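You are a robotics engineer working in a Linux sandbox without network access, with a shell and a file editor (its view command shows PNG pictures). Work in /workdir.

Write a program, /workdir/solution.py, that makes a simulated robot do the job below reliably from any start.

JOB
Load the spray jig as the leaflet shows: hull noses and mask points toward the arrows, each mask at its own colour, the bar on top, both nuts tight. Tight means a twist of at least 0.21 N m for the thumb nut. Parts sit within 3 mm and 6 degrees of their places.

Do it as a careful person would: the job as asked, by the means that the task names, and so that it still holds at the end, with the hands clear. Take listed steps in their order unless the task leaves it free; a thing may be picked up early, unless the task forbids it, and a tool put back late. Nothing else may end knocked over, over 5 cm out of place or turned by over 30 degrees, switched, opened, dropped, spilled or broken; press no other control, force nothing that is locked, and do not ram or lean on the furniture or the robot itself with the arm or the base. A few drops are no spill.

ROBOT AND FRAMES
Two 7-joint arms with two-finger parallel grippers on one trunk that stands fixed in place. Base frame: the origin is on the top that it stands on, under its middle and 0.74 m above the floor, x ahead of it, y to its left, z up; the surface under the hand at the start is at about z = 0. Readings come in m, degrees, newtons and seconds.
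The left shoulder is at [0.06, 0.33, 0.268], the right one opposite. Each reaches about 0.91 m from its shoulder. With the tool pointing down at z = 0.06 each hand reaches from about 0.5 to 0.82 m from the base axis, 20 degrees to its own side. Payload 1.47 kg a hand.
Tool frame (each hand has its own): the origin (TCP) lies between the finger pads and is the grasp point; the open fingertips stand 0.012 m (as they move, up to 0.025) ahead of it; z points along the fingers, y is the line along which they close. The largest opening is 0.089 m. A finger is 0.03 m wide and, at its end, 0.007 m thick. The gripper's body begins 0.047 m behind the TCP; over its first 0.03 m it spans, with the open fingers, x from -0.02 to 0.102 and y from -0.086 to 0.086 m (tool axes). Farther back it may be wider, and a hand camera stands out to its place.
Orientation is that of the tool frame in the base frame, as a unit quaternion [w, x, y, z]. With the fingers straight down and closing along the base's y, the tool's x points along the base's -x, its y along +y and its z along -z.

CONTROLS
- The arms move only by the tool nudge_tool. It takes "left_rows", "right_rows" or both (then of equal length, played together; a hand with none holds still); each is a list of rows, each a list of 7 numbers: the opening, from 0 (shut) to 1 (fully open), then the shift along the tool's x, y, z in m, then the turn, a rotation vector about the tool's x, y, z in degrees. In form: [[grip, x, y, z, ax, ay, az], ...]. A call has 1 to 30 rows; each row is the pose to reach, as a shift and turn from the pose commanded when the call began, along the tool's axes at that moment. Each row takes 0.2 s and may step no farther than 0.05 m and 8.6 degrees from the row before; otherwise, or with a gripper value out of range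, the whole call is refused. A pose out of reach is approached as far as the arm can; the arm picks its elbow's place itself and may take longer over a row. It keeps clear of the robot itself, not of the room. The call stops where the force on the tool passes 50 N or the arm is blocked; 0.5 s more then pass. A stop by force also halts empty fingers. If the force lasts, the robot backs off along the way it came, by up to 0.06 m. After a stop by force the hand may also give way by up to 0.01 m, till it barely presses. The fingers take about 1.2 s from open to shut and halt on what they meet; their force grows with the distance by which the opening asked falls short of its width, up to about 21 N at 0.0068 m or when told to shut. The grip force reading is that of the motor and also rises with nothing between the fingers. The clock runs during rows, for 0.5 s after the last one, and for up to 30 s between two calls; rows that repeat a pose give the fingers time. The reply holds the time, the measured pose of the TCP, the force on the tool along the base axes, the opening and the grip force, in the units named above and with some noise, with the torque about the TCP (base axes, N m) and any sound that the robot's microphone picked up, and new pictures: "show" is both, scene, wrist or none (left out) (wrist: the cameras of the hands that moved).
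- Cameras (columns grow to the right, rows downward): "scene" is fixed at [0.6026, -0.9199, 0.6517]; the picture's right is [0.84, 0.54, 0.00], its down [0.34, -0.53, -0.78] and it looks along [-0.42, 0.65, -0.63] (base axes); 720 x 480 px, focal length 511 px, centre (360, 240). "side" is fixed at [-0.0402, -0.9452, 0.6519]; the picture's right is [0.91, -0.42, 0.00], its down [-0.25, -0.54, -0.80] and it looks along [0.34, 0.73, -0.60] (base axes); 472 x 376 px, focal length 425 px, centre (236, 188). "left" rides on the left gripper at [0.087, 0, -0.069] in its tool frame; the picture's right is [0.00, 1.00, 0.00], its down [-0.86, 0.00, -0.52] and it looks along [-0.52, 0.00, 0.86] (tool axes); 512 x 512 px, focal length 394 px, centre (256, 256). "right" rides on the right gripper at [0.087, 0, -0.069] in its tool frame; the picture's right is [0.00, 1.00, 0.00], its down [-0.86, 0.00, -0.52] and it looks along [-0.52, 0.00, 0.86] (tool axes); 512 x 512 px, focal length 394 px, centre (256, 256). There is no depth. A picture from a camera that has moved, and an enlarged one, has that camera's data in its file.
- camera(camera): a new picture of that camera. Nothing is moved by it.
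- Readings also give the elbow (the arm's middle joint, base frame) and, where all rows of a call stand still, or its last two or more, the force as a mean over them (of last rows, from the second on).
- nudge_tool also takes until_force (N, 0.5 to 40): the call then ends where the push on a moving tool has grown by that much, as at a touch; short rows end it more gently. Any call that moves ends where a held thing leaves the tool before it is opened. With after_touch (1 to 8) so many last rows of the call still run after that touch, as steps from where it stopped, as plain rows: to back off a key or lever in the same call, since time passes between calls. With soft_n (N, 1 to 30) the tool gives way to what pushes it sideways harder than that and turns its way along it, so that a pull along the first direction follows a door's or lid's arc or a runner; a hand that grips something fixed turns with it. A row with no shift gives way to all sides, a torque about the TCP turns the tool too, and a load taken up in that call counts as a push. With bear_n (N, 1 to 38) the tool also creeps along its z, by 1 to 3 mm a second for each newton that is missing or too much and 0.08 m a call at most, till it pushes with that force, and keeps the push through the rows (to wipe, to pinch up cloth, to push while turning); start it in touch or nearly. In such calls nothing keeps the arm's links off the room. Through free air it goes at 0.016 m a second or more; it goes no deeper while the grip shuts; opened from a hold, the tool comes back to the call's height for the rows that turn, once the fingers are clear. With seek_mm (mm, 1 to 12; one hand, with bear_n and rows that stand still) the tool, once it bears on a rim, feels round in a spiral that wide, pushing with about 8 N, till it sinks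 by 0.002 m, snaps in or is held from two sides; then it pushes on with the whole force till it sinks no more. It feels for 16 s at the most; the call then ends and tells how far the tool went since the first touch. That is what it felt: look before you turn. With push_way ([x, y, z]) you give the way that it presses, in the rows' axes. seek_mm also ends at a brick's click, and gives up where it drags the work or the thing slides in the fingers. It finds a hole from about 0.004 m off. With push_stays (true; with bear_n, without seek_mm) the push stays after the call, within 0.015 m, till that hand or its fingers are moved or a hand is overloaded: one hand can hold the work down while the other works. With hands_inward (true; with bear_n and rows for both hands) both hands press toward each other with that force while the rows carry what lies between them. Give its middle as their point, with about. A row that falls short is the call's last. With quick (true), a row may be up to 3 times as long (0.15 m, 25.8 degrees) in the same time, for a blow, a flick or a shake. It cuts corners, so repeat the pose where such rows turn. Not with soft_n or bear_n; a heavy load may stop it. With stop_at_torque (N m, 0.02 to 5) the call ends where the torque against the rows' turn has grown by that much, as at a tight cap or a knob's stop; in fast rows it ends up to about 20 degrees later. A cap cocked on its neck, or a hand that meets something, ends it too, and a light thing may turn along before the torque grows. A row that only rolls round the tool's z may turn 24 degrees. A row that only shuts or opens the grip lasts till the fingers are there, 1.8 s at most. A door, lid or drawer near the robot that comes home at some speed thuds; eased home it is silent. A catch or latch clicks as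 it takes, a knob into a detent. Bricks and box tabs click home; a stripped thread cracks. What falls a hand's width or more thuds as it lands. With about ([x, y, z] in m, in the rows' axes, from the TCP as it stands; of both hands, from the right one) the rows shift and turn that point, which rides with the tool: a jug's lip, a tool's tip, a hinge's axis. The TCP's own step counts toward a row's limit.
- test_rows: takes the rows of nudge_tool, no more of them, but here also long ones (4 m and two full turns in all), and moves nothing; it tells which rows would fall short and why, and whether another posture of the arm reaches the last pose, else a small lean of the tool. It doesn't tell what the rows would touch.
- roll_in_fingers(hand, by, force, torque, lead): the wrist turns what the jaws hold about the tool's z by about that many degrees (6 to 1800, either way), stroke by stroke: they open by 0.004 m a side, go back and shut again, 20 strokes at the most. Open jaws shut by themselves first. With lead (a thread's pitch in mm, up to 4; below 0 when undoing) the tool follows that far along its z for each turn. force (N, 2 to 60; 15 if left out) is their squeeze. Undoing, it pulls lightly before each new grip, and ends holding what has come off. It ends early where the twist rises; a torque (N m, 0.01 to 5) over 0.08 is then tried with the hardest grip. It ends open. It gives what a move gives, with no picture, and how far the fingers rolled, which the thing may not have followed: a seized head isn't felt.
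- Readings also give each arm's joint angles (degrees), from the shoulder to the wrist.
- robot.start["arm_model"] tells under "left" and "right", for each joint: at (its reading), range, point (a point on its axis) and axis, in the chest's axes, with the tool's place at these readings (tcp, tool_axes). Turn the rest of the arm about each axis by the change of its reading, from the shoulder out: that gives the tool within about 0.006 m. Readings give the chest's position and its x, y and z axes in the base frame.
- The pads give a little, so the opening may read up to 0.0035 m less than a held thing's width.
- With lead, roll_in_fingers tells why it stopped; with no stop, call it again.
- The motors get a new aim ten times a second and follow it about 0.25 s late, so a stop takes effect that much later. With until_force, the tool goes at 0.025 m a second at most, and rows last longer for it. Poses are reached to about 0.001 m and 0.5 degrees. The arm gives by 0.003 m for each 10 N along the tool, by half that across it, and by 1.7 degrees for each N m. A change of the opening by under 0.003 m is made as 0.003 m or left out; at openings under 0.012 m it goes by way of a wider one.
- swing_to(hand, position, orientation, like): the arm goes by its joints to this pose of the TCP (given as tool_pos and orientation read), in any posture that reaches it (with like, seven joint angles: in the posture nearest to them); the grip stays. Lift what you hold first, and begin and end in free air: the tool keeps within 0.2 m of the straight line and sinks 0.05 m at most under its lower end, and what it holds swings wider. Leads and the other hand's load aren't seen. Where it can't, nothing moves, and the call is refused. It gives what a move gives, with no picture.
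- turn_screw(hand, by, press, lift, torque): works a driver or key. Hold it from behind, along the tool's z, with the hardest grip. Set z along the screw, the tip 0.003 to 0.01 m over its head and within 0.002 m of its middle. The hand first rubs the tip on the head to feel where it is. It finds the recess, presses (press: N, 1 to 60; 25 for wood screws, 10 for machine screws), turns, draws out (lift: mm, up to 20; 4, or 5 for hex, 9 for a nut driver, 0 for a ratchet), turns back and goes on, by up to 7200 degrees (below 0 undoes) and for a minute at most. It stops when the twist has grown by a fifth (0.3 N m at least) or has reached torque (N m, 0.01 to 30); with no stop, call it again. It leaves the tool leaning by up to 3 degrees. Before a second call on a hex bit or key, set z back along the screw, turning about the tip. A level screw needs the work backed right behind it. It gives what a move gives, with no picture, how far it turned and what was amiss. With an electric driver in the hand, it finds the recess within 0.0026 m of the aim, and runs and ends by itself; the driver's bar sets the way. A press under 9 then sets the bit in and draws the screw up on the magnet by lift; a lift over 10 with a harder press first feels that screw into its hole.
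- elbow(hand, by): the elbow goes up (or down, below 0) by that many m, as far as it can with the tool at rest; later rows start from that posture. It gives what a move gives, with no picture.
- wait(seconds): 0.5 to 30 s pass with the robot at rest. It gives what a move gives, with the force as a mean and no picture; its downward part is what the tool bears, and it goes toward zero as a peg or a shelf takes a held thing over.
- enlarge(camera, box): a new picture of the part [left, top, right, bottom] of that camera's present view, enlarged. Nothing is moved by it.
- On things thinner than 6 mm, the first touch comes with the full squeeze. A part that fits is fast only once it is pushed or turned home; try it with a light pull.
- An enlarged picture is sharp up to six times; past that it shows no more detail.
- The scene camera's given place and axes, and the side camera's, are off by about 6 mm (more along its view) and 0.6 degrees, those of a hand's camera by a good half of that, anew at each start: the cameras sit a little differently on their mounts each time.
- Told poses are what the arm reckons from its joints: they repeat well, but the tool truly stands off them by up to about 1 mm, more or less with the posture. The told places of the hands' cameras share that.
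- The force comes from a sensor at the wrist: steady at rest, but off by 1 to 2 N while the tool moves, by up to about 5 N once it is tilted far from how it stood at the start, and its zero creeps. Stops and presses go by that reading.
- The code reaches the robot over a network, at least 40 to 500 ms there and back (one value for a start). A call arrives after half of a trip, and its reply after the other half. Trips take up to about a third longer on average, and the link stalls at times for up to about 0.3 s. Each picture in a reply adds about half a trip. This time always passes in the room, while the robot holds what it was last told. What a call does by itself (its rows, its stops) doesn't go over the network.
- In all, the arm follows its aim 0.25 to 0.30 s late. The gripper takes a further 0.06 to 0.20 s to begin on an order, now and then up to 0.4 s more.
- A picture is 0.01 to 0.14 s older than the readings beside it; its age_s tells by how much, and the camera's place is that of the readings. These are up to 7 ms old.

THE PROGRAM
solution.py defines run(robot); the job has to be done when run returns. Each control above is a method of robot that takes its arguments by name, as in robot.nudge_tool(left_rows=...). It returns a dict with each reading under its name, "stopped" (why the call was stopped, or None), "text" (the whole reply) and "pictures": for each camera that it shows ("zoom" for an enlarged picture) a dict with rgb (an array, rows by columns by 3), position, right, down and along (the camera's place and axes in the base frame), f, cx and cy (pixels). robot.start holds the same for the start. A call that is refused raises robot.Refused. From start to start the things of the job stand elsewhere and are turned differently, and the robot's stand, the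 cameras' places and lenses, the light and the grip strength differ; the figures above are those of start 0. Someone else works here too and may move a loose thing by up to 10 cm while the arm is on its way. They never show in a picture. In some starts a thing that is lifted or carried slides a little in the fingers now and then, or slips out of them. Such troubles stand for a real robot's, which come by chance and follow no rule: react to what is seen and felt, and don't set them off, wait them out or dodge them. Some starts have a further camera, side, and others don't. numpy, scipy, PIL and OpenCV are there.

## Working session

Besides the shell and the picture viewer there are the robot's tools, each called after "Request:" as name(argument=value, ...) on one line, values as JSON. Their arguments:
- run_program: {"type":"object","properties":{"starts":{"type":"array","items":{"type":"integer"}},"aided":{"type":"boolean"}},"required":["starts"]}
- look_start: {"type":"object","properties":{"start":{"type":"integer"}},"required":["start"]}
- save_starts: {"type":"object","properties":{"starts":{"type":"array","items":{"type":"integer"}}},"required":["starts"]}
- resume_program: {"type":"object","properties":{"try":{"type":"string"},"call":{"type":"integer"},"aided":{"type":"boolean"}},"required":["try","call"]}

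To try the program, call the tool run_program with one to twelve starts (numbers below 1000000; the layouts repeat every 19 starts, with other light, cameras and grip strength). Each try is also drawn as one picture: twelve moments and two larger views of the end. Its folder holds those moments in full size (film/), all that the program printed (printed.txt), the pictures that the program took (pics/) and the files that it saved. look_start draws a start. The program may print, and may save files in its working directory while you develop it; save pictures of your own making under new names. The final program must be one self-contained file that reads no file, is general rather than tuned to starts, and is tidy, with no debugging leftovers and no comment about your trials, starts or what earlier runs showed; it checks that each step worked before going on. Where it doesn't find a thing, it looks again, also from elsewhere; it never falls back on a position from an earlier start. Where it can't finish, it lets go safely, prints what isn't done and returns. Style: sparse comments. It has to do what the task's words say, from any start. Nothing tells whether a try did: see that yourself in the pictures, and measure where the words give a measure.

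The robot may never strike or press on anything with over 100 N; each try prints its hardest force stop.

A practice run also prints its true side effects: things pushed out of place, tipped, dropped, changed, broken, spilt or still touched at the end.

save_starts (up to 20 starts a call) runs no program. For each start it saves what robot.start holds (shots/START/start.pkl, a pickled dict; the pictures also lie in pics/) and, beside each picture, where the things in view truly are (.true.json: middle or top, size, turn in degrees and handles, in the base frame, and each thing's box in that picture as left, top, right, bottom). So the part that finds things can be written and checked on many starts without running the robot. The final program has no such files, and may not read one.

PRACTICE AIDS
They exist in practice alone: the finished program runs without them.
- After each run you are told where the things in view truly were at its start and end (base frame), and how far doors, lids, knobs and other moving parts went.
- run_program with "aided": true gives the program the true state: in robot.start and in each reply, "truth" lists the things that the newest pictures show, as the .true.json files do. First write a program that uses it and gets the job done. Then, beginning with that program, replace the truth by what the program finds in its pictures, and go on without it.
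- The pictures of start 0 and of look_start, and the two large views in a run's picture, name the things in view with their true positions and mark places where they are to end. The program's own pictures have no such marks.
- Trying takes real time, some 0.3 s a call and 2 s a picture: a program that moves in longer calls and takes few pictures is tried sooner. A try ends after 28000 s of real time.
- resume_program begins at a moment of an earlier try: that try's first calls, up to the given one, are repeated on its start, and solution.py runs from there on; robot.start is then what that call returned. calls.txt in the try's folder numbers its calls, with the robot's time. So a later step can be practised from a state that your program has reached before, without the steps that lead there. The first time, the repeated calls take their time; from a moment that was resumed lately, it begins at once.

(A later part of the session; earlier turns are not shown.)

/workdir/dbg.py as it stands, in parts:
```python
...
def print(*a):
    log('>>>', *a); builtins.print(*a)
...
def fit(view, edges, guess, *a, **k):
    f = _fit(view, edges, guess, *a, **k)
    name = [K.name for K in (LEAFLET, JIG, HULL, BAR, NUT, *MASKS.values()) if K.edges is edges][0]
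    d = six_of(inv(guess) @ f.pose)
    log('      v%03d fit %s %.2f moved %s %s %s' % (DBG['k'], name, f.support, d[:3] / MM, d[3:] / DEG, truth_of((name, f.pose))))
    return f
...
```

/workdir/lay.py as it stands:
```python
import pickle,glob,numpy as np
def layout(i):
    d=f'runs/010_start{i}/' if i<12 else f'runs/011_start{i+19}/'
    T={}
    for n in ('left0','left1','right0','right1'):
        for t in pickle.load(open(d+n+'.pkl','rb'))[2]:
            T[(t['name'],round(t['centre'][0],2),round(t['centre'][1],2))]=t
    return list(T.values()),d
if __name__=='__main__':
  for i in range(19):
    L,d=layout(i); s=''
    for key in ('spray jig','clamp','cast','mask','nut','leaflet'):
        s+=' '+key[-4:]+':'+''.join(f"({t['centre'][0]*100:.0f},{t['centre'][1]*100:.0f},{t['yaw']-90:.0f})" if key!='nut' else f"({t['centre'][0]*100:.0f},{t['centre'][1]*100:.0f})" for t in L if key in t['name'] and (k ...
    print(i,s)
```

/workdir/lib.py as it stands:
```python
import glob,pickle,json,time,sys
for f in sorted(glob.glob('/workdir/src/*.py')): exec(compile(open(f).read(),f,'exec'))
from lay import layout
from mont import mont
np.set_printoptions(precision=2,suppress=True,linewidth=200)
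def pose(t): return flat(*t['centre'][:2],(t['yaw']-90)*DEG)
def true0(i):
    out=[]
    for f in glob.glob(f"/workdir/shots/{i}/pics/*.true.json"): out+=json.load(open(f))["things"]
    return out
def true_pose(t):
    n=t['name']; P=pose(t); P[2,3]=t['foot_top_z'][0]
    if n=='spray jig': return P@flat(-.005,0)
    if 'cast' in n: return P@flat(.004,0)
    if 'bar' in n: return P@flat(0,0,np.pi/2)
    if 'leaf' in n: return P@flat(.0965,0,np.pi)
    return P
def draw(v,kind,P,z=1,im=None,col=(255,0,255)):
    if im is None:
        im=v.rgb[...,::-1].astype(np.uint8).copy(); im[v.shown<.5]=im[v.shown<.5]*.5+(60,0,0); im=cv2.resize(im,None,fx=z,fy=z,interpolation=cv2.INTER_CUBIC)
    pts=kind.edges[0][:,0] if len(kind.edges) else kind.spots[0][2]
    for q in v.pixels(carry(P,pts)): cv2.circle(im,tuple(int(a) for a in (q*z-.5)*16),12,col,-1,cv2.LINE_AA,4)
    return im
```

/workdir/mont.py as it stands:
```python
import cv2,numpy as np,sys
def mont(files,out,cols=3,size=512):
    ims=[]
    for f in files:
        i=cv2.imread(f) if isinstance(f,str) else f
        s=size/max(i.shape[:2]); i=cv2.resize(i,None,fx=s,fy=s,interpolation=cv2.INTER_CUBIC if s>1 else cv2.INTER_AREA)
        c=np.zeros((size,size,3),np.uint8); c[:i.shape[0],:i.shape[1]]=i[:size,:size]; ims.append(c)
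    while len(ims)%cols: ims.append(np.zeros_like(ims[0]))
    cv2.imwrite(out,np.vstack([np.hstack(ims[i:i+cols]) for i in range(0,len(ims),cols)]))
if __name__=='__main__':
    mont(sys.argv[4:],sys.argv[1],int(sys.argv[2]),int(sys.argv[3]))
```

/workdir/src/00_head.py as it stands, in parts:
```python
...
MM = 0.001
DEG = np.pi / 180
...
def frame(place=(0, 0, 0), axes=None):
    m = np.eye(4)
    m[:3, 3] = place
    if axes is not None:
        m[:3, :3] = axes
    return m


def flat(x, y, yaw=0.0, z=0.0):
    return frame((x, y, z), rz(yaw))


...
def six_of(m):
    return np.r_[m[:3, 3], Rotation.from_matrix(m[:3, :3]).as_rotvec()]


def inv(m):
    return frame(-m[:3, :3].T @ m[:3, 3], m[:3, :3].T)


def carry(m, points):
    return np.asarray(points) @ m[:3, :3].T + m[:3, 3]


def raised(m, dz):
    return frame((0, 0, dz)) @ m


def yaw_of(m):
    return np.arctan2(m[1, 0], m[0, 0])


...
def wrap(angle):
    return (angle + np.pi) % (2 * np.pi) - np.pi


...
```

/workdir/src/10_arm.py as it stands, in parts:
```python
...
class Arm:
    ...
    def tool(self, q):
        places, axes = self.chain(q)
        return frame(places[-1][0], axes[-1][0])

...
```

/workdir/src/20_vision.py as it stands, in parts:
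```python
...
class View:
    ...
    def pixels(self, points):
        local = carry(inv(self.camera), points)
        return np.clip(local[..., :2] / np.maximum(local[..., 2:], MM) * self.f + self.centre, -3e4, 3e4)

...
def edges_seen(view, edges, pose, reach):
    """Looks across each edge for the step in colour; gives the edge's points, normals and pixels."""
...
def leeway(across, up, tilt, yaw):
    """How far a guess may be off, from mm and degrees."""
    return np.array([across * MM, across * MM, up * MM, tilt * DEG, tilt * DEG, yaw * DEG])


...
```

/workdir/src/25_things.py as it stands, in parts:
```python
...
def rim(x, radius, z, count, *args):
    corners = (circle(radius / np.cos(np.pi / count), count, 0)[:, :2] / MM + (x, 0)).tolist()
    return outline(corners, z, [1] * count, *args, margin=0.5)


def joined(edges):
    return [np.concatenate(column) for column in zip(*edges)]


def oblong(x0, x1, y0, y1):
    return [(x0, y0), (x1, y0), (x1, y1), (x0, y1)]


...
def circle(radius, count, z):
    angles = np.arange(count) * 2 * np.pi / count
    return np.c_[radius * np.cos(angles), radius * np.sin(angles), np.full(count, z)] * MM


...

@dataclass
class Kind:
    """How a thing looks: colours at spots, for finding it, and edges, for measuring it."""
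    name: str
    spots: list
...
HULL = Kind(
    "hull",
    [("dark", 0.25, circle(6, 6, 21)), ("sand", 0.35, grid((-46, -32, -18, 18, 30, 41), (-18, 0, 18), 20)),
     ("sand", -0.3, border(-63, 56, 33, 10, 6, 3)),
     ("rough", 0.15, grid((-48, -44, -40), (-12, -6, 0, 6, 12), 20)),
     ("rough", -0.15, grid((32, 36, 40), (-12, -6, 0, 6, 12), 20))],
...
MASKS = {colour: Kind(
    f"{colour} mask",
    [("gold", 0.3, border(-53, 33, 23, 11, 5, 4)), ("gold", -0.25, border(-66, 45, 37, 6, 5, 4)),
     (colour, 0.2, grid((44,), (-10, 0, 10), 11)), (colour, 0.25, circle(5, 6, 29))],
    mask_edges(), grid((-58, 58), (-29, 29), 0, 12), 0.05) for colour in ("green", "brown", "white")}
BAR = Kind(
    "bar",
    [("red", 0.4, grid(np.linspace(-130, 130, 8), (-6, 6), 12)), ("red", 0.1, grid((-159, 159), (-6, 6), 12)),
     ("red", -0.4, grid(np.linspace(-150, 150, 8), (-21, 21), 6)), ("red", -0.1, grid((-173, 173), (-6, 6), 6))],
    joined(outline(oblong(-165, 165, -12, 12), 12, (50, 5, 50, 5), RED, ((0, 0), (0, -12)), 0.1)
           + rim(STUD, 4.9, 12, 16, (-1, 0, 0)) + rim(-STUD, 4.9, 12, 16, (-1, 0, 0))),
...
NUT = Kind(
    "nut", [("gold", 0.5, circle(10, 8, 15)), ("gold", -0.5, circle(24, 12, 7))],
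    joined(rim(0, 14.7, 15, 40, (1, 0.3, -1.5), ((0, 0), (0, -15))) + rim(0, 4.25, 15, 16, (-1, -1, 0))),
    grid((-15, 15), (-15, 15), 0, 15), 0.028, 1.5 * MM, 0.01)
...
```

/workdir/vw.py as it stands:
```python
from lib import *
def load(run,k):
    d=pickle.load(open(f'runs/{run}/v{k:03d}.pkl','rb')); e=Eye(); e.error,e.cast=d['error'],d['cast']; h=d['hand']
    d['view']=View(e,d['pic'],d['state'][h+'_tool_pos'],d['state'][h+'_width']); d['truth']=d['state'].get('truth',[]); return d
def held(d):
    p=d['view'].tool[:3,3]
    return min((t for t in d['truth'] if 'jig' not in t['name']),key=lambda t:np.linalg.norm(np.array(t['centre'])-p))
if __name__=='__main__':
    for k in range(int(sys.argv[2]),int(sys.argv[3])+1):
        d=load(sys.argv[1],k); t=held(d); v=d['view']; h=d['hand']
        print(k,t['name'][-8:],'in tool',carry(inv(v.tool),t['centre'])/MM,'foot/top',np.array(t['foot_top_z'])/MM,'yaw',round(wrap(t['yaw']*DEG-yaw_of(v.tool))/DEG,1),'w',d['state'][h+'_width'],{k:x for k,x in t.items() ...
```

View /tmp/m.png

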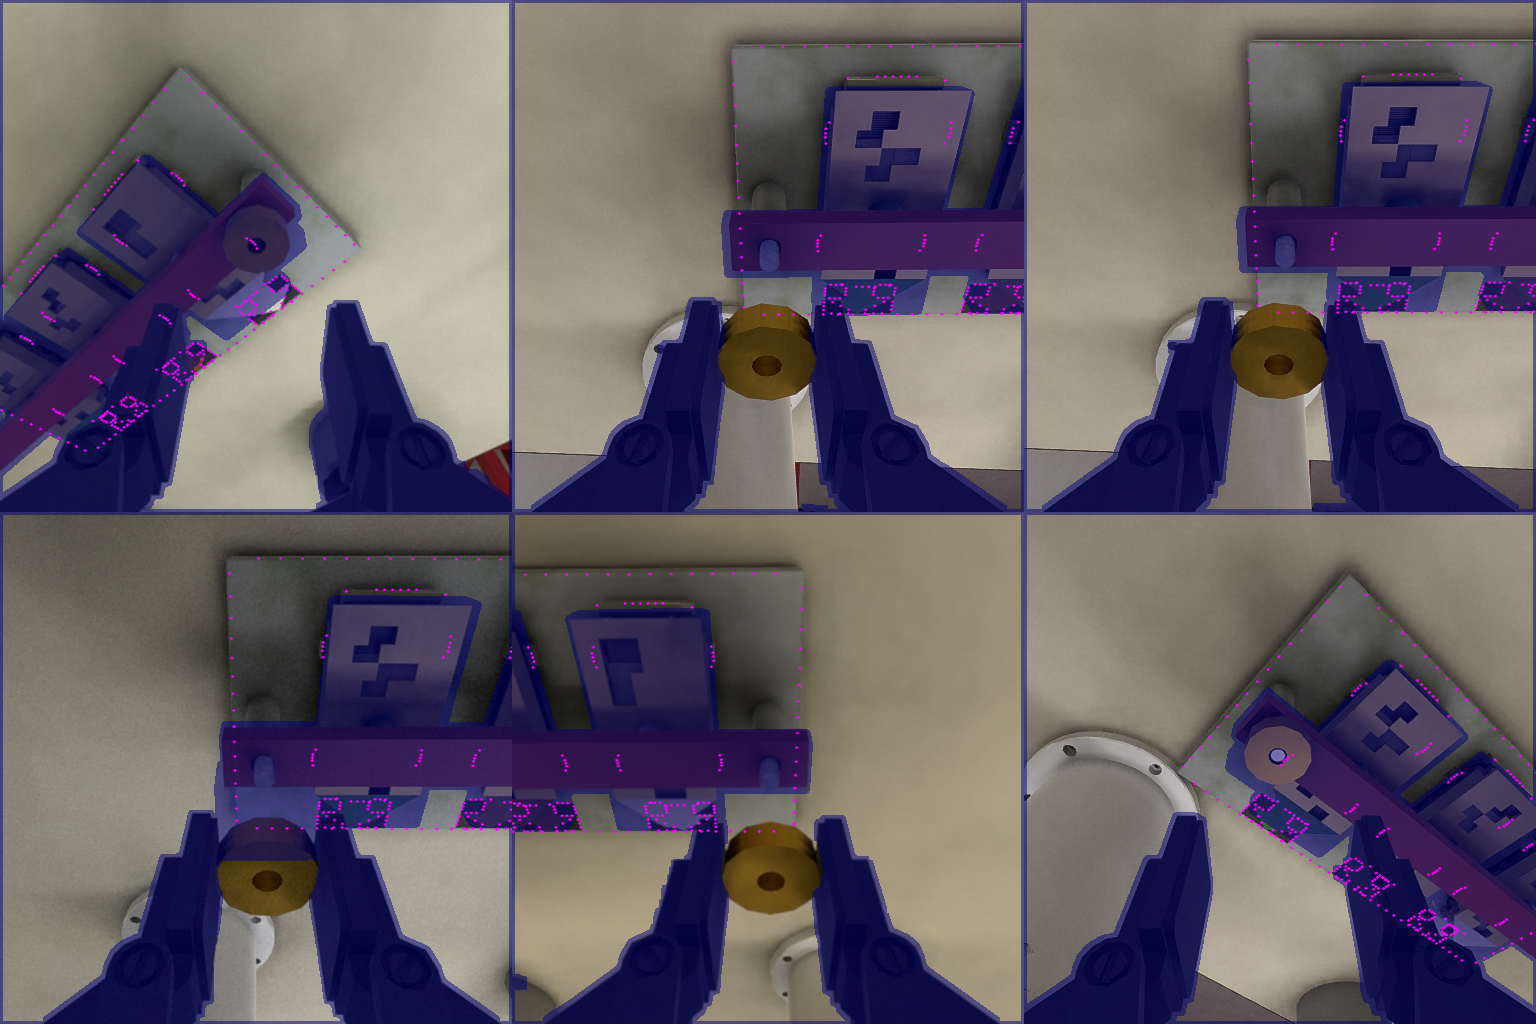

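```bash
cd /workdir && export OMP_NUM_THREADS=1 && cat > t20.py <<'EOF'
from lib import *
import os
for run in sorted(glob.glob('runs/01[78]_*')):
    prev=None; last={}
    for f in sorted(glob.glob(run+'/v*.pkl')):
        d=pickle.load(open(f,'rb')); st=d['state']; h=d['hand']; w,x,y,z=st[h+'_orientation']; T=frame(st[h+'_tool_pos'],Rotation.from_quat([x,y,z,w]).as_matrix())
        tr=[t for t in st.get('truth',[]) if 'jig' not in t['name'] and 'jar' not in t['name']]
        if not tr: continue
        t=min(tr,key=lambda t:np.linalg.norm(np.array(t['centre'])-T[:3,3])); c=carry(inv(T),t['centre'])/MM
        if np.linalg.norm(c)<45 and st[h+'_grasp_force']>10:
            cur=(t['name'],c,wrap(t['yaw']*DEG-yaw_of(T))/DEG,t['tilt'])
            if prev and (np.linalg.norm(c-prev[1])>1.6 or abs(cur[2]-prev[2])>1.6): print(run[5:],f[-7:-4],t['name'][-8:],'slid',c-prev[1],'yaw',round(cur[2]-prev[2],1),'tilt',prev[3],cur[3],'now',c)
            prev=cur
        else: prev=None
EOF
python3 t20.py; grep -h "moved$\|elsewhere\|t where it was" runs/01[78]*/printed.txt | grep -v jig | sort | uniq -c; python3 - <<'EOF'
import pickle
d=pickle.load(open('/workdir/runs/018_start38/v028.pkl','rb'))
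for t in d['state']['truth']:
    if 'cast' in t['name']: print(t)
EOF
```

```text
017_start1 062 humb nut slid [-0.64 -0.07  0.  ] yaw -2.8 tilt 0 2 now [-0.82 -0.03 19.9 ]
017_start12 036 ray mask slid [-0.54 -1.51  0.1 ] yaw 0.2 tilt 0 0 now [-0.95 -0.64 24.69]
017_start12 042 ray mask slid [2.24 0.36 0.3 ] yaw -0.7 tilt 0 0 now [ 0.9   0.61 24.5 ]
017_start12 048 ray mask slid [-1.54 -1.17  0.2 ] yaw 0.5 tilt 0 0 now [-0.85 -0.65 24.7 ]
018_start38 043 ray mask slid [ 0.25 -0.69  1.31] yaw 4.2 tilt 0 1 now [ 1.14 -0.36 26.41]
018_start40 024  casting slid [-0.02 -2.27  0.35] yaw 0.2 tilt 0 0 now [-10.84  -0.91  20.36]
018_start40 045 ray mask slid [ 1.47 -0.47 -0.9 ] yaw -0.7 tilt 0 0 now [ 0.8  -0.45 23.8 ]
018_start40 051 ray mask slid [ 0.21 -0.57  1.5 ] yaw 2.5 tilt 0 1 now [ 0.32 -0.83 26.8 ]
018_start40 057 ray mask slid [-1.72  0.11 -0.79] yaw 0.2 tilt 0 0 now [-1.33  0.44 27.52]
018_start40 063 lamp bar slid [0.55 0.13 2.2 ] yaw -0.6 tilt 0 0 now [-0.57  1.36 23.3 ]
018_start41 036 ray mask slid [ 0.3  -0.29  0.  ] yaw 1.6 tilt 0 2 now [ 0.1  -0.15 24.9 ]
018_start41 048 ray mask slid [ 0.57 -0.32  1.7 ] yaw 2.3 tilt 1 3 now [ 0.29  0.   26.7 ]
018_start42 058 lamp bar slid [-0.09 -0.06  0.21] yaw 359.3 tilt 0 0 now [ 1.48 -0.19 20.81]
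018_start43 054 lamp bar slid [-0.94  0.07 -0.1 ] yaw -359.3 tilt 0 0 now [-0.6   0.16 20.2 ]
018_start44 036 ray mask slid [-0.14  0.02  0.5 ] yaw 359.3 tilt 0 0 now [-0.7   0.43 24.6 ]
018_start44 037 ray mask slid [ 0.24 -0.16  0.6 ] yaw -359.4 tilt 0 1 now [-0.46  0.27 25.2 ]
018_start44 048 ray mask slid [-1.6   0.63  1.1 ] yaw 0.3 tilt 0 1 now [-0.9   0.83 25.2 ]
018_start45 019  casting slid [-0.31  0.2   2.  ] yaw 0.0 tilt 0 2 now [ 7.85  0.05 23.22]
018_start45 041  casting slid [ 0.9  -0.42  3.19] yaw 0.0 tilt 0 4 now [-9.05 -0.18 24.61]
018_start46 030  casting slid [-1.38  0.95  0.04] yaw -0.2 tilt 0 0 now [ 8.36  0.29 20.62]
018_start46 055 lamp bar slid [-0.68  0.19  0.3 ] yaw -360.0 tilt 0 1 now [ 0.74  0.81 20.3 ]
018_start48 054 lamp bar slid [-0.2 -0.3 -0.3] yaw -359.8 tilt 0 0 now [ 1.06  0.08 20.4 ]
      3 load: swing_to was refused: it found no way there; nothing moved
      1 load: the nut isn't where it was
{'name': 'plain sand casting', 'centre': [0.182, 0.06, 0.011], 'size': [0.05, 0.104, 0.022], 'yaw': 63.0, 'tilt': 0, 'foot_top_z': [0.0, 0.022]}
{'name': 'plain sand casting', 'centre': [0.364, 0.204, 0.011], 'size': [0.05, 0.104, 0.022], 'yaw': -166.0, 'tilt': 0, 'foot_top_z': [0.0, 0.022]}
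{'name': 'plain sand casting', 'centre': [0.322, -0.03, 0.025], 'size': [0.05, 0.104, 0.022], 'yaw': -90.0, 'tilt': 0, 'foot_top_z': [0.014, 0.036]}
```

```bash
cd /workdir && grep -B12 -A3 "shifted in" runs/018_start40/log.txt | cut -c1-150; grep -B10 -A8 "bar stopped" runs/018_start48/log.txt | cut -c1-150; grep -h "heard" runs/018*/log.txt | cut -c1-100; grep -h roll_in runs/018*/log.txt | grep -v "540.0 | strokes: [45]$" | cut -c18-150 | sort | head -50
```

```text
#291 t=465 plan nut 
   #291 plan -> left 3.8 grip [ 0.   0.  27.1] yaw 0 goal 5 (1.5s)
#291 t=465 take nut 
      v066 fit nut 0.70 moved [-0.8  0.6 -0. ] [-0. -0.  0.] err [ 0.8  0.3 -0. ] [  0.  -0. 175.]
      v067 fit nut 0.70 moved [-0.1 -0.3 -0. ] [ 0. -0.  0.] err [ 0.9  0.5 -0. ] [  0.   0. 175.]
   #300 feel -> -0.0 mm (0.0s)
      v068 fit nut 0.67 moved [-0.3  0.1 -0. ] [-0.  -0.1 -0. ] err [ 1.2  0.3 -0.7] [  0.   -0.  174.9]
      v068 fit nut 0.64 moved [-0.7  0.1 -0.4] [-0.  0. -0.] err [ 1.7  0.3 -1.1] [ -0.1  -0.  174.9]
#304 t=487 convey left nut 
#305 t=490 insert left nut 
      v069 fit nut 0.42 moved [-0.1 -0.1 -0. ] [-0.1  0.   0. ] err [ 1.8 -0.2 -0.6] [ -0.2  -0.6 175.7]
      v069 fit nut 0.40 moved [-1.   0.1 -0.8] [ 0.3  0.4 -0. ] err [ 2.7 -0.4 -1.3] [ -0.7  -0.  175.7]
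>>> load: the nut has shifted in the fingers
#307 t=492 put_down left nut 
#308 t=493 convey left nut 
   #311 t=500 nudge_tool: stopped in row 19 (left hand): touch
      v052 fit bar 1.00 moved [ 0.2 -0.2 -0.4] [ 0.  -0.2  0. ] err [ 1.2  0.  -0.4] [  -0.3   -0.  -179.9]
   #212 feel -> 0.2 mm (0.0s)
      v053 fit bar 0.88 moved [ 0.  0. -1.] [-0.  -0.1  0.1] err [ 1.3 -0.4 -0.8] [  -0.     0.1 -179.7]
#217 t=332 convey right bar 
#218 t=334 insert right bar 
      v054 fit bar 0.86 moved [-0.   0.  -0.3] [-0.  -0.2 -0. ] err [ 1.1 -0.1 -0.4] [  -0.2    0.5 -179.9]
      v054 fit jig 0.86 moved [-0.3 -0.1  0. ] [-0.  0.  0.] err [-0.2 -0.2  0. ] [-0.   0.   0.1]
      v055 fit bar 0.86 moved [-0.  -0.  -0.1] [-0. -0. -0.] err [ 1.6  0.5 -0.9] [  -0.4   -0.1 -180. ]
   #228 t=346 nudge_tool: stopped in row 8 (right hand): touch
   #228 feel -> 28.4 mm (0.0s)
>>> the bar stopped 24 mm above its place
      v056 fit bar 0.86 moved [-0. -0. -0.] [ 0.  -0.1 -0. ] err [ 1.1 -0.5  0.3] [ -0.1  -0.1 180. ]
      v056 fit jig 0.89 moved [ 0.2 -0.2 -0. ] [-0.  0. -0.] err [ 0.  -0.4  0. ] [-0.  0.  0.]
      v057 fit bar 0.90 moved [0. 0. 0.] [-0. -0.  0.] err [1.4 0.3 0.2] [ -0.1  -0.1 180. ]
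   #239 t=360 nudge_tool: stopped in row 17 (right hand): touch
   #239 feel -> 3.2 mm (0.0s)
      v058 fit jig 0.89 moved [-0.2  0.1 -0.1] [-0.  0.  0.] err [-0.2 -0.3 -0.1] [-0.   0.   0.1]
      v058 fit bar 0.94 moved [ 0.   0.  -0.2] [-0.  -0.5 -0.1] err [ 0.7  0.1 -0.8] [  -0.7    0.1 -180. ]
#242 t=364 load nut {'attempt': 0}
   #83 t=145 swing_to: heard: thud | stopped (right hand): the held thing left the tool; the command
l_in_fingers: fingers rolled: 1.0 | strokes: 2 | stopped: the twist at the wrist rose to the torque asked for
l_in_fingers: fingers rolled: 10.0 | strokes: 2 | stopped: the twist at the wrist rose to the torque asked for
l_in_fingers: fingers rolled: 10.0 | strokes: 2 | stopped: the twist at the wrist rose to the torque asked for
l_in_fingers: fingers rolled: 10.0 | strokes: 2 | stopped: the twist at the wrist rose to the torque asked for
l_in_fingers: fingers rolled: 10.0 | strokes: 2 | stopped: the twist at the wrist rose to the torque asked for
l_in_fingers: fingers rolled: 10.0 | strokes: 2 | stopped: the twist at the wrist rose to the torque asked for
l_in_fingers: fingers rolled: 11.0 | strokes: 2 | stopped: the twist at the wrist rose to the torque asked for
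l_in_fingers: fingers rolled: 137.0 | strokes: 4 | stopped: the twist at the wrist rose to the torque asked for
l_in_fingers: fingers rolled: 16.0 | strokes: 2 | stopped: the twist at the wrist rose to the torque asked for
l_in_fingers: fingers rolled: 16.0 | strokes: 2 | stopped: the twist at the wrist rose to the torque asked for
l_in_fingers: fingers rolled: 163.0 | strokes: 4 | stopped: the twist at the wrist rose to the torque asked for
l_in_fingers: fingers rolled: 20.0 | strokes: 2 | stopped: the twist at the wrist rose to the torque asked for
l_in_fingers: fingers rolled: 20.0 | strokes: 2 | stopped: the twist at the wrist rose to the torque asked for
l_in_fingers: fingers rolled: 22.0 | strokes: 2 | stopped: the twist at the wrist rose to the torque asked for
l_in_fingers: fingers rolled: 26.0 | strokes: 2 | stopped: the twist at the wrist rose to the torque asked for
ll_in_fingers: fingers rolled: 142.0 | strokes: 4 | stopped: the twist at the wrist rose to the torque asked for
ll_in_fingers: fingers rolled: 20.0 | strokes: 2 | stopped: the twist at the wrist rose to the torque asked for
```

```bash
cd /workdir && export OMP_NUM_THREADS=1 && cat > t21.py <<'EOF'
from vw import *
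def show(v,edges,P,R=90,z=3):
    im=v.rgb[...,::-1].copy(); im[v.shown<.5]=im[v.shown<.5]*.7+(40,0,0); c=v.pixels(carry(P,(0,0,.01))).astype(int)
    im=cv2.resize(np.clip(im*1.3,0,255).astype(np.uint8),None,fx=z,fy=z,interpolation=cv2.INTER_CUBIC)
    pts,n,found,shown=edges_seen(v,edges,P,2.0)
    for a,b in zip(v.pixels(carry(P,pts)),found):
        ok=np.linalg.norm(a-b)<1.1
        cv2.circle(im,tuple(int(x) for x in (b*z-.5)*16),20,(0,255,0) if ok else (0,0,255),-1,cv2.LINE_AA,4)
    x,y=np.clip(c-R,0,512-2*R)*z
    return im[y:y+2*R*z,x:x+2*R*z]
if __name__=='__main__':
  n=0
  for run,k in (('018_start40',68),('018_start40',69),('018_start41',74),('018_start41',75),('018_start43',68),('017_start12',57),('017_start12',69),('017_start12',70)):
    d=load(run,k); v=d['view']; t=min((t for t in d['truth'] if 'nut' in t['name']),key=lambda t:np.linalg.norm(np.array(t['centre'])-v.tool[:3,3])); P=flat(*t['centre'][:2],0,t['centre'][2]-.0075)
    f=fit(v,NUT.edges,P,leeway(1.5,.5,.3,.01),.003); print(f.support,six_of(inv(P)@f.pose)[:3]/MM)
    cv2.imwrite(f'/tmp/n{n}.png',show(v,NUT.edges,f.pose,64)); n+=1
EOF
python3 t21.py && python3 mont.py /tmp/m.png 4 384 /tmp/n[0-7].png
```

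```text
0.6666666666666666 [-0.92 -0.41  0.04]
0.4375 [0.05 1.61 0.14]
0.6590909090909091 [ 0.4  -0.03 -0.19]
0.6590909090909091 [ 0.08 -0.27 -0.12]
0.627906976744186 [ 0.35 -0.09 -0.13]
0.6071428571428571 [ 0.8  -0.38 -0.11]
0.5535714285714286 [ 0.7  -0.14 -0.1 ]
0.6785714285714286 [ 0.23 -0.1  -0.06]
```

View /tmp/m.png

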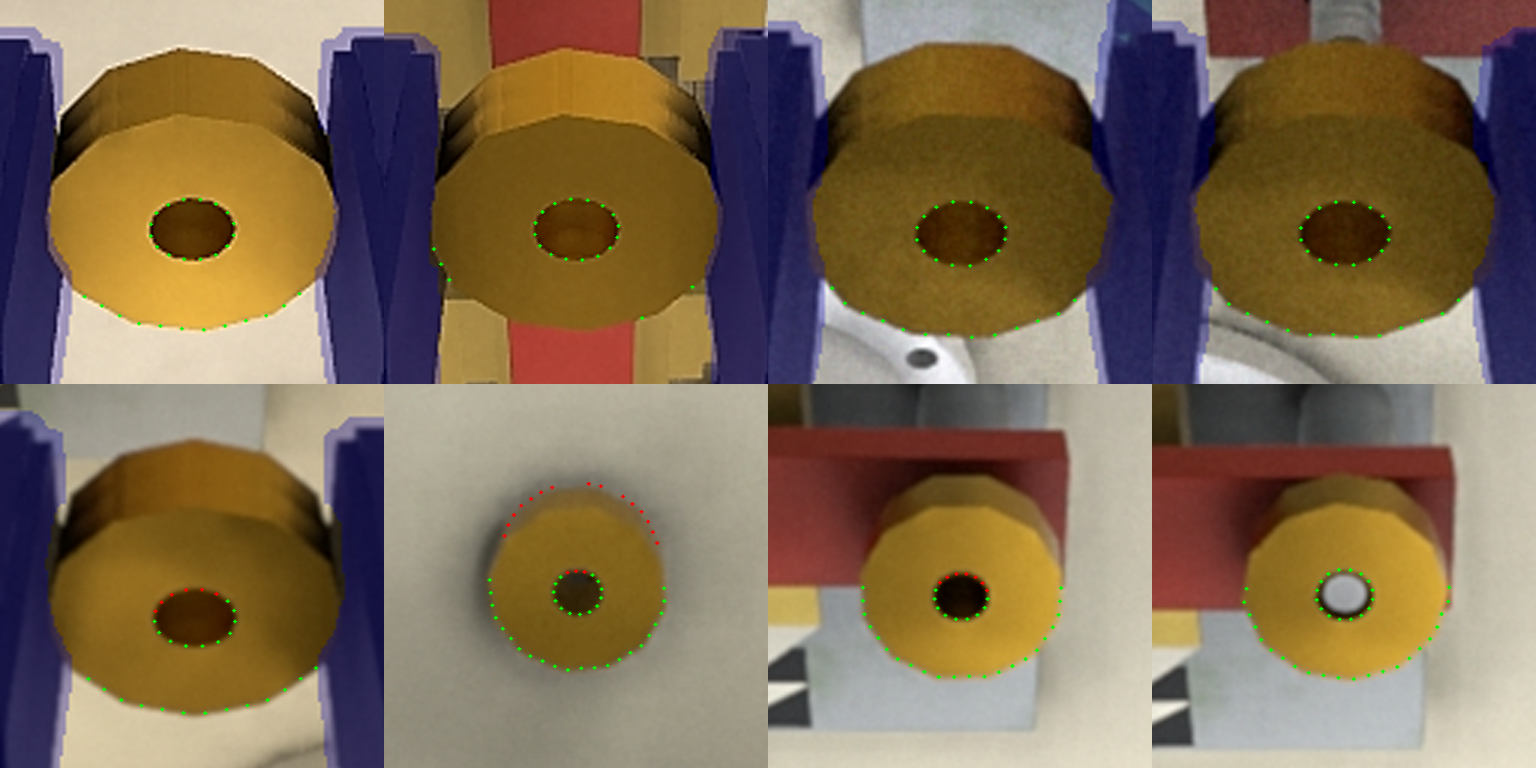

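```bash
cd /workdir && export OMP_NUM_THREADS=1 && python3 - <<'EOF'
s=open('src/25_things.py').read()
s=s.replace('''def oblong(x0''','''def placed(place, edges):
    profile, along, outward, tint = edges
    return [carry(place, profile), along @ place[:3, :3].T, outward @ place[:3, :3].T, tint]


def oblong(x0''',1)
s=s.replace("rim(0, 14.7, 15, 40, (1, 0.3, -1.5), ((0, 0), (0, -15)))","rim(0, 14.8, 15, 40, (-0.3, 1, -1.2), ((0, 0), (0, -10)))")
s=s.replace('''

@dataclass
class Handling:''','''STUD_TIP = joined(rim(0, 4, 82, 24, (-1, 1, 1), ((0, 0), (0, -13.5))))


@dataclass
class Handling:''',1)
open('src/25_things.py','w').write(s)
EOF
cat > t22.py <<'EOF'
from t21 import *
KIND={K.name:K for K in (HULL,BAR,NUT,*MASKS.values())}
n=0
for run,k in (('018_start40',68),('018_start40',69),('018_start41',74),('017_start12',57)):
    d=load(run,k); v=d['view']; t=min((t for t in d['truth'] if 'nut' in t['name']),key=lambda t:np.linalg.norm(np.array(t['centre'])-v.tool[:3,3])); P=flat(*t['centre'][:2],0,t['centre'][2]-.0075)
    f=fit(v,NUT.edges,P,leeway(1.5,.5,.3,.01),.003); print(f.support,six_of(inv(P)@f.pose)[:3]/MM)
    cv2.imwrite(f'/tmp/n{n}.png',show(v,NUT.edges,f.pose,64)); n+=1
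for run,k in (('018_start40',69),('018_start40',83),('018_start41',78),('018_start43',72)):
    d=load(run,k); v=d['view']; J=true_pose([t for t in d['truth'] if t['name']=='spray jig'][0])
    P=min((J@flat(0,y) for y in(-.148,.148)),key=lambda P:np.linalg.norm((P-v.tool)[:2,3]))
    f=fit(v,STUD_TIP,P,leeway(1.5,.3,.05,.01),.003); print(f.support,six_of(inv(P)@f.pose)[:3]/MM)
    cv2.imwrite(f'/tmp/n{n}.png',show(v,placed(flat(0,0,0,-.065),STUD_TIP),raised(f.pose,.065),32,6)); n+=1
EOF
python3 t22.py && python3 mont.py /tmp/m.png 4 384 /tmp/n[0-7].png
```

```text
0.9772727272727273 [-1.14 -0.43 -0.13]
0.9387755102040817 [0.05 1.58 0.14]
0.9761904761904762 [ 0.11  0.02 -0.36]
0.6964285714285714 [ 0.77 -0.34 -0.14]
1.0 [-0.39 -1.07  0.01]
0.75 [-0.99  0.15 -0.03]
0.7083333333333334 [-0.44 -0.19 -0.02]
0.7083333333333334 [-0.58  0.03 -0.02]
```

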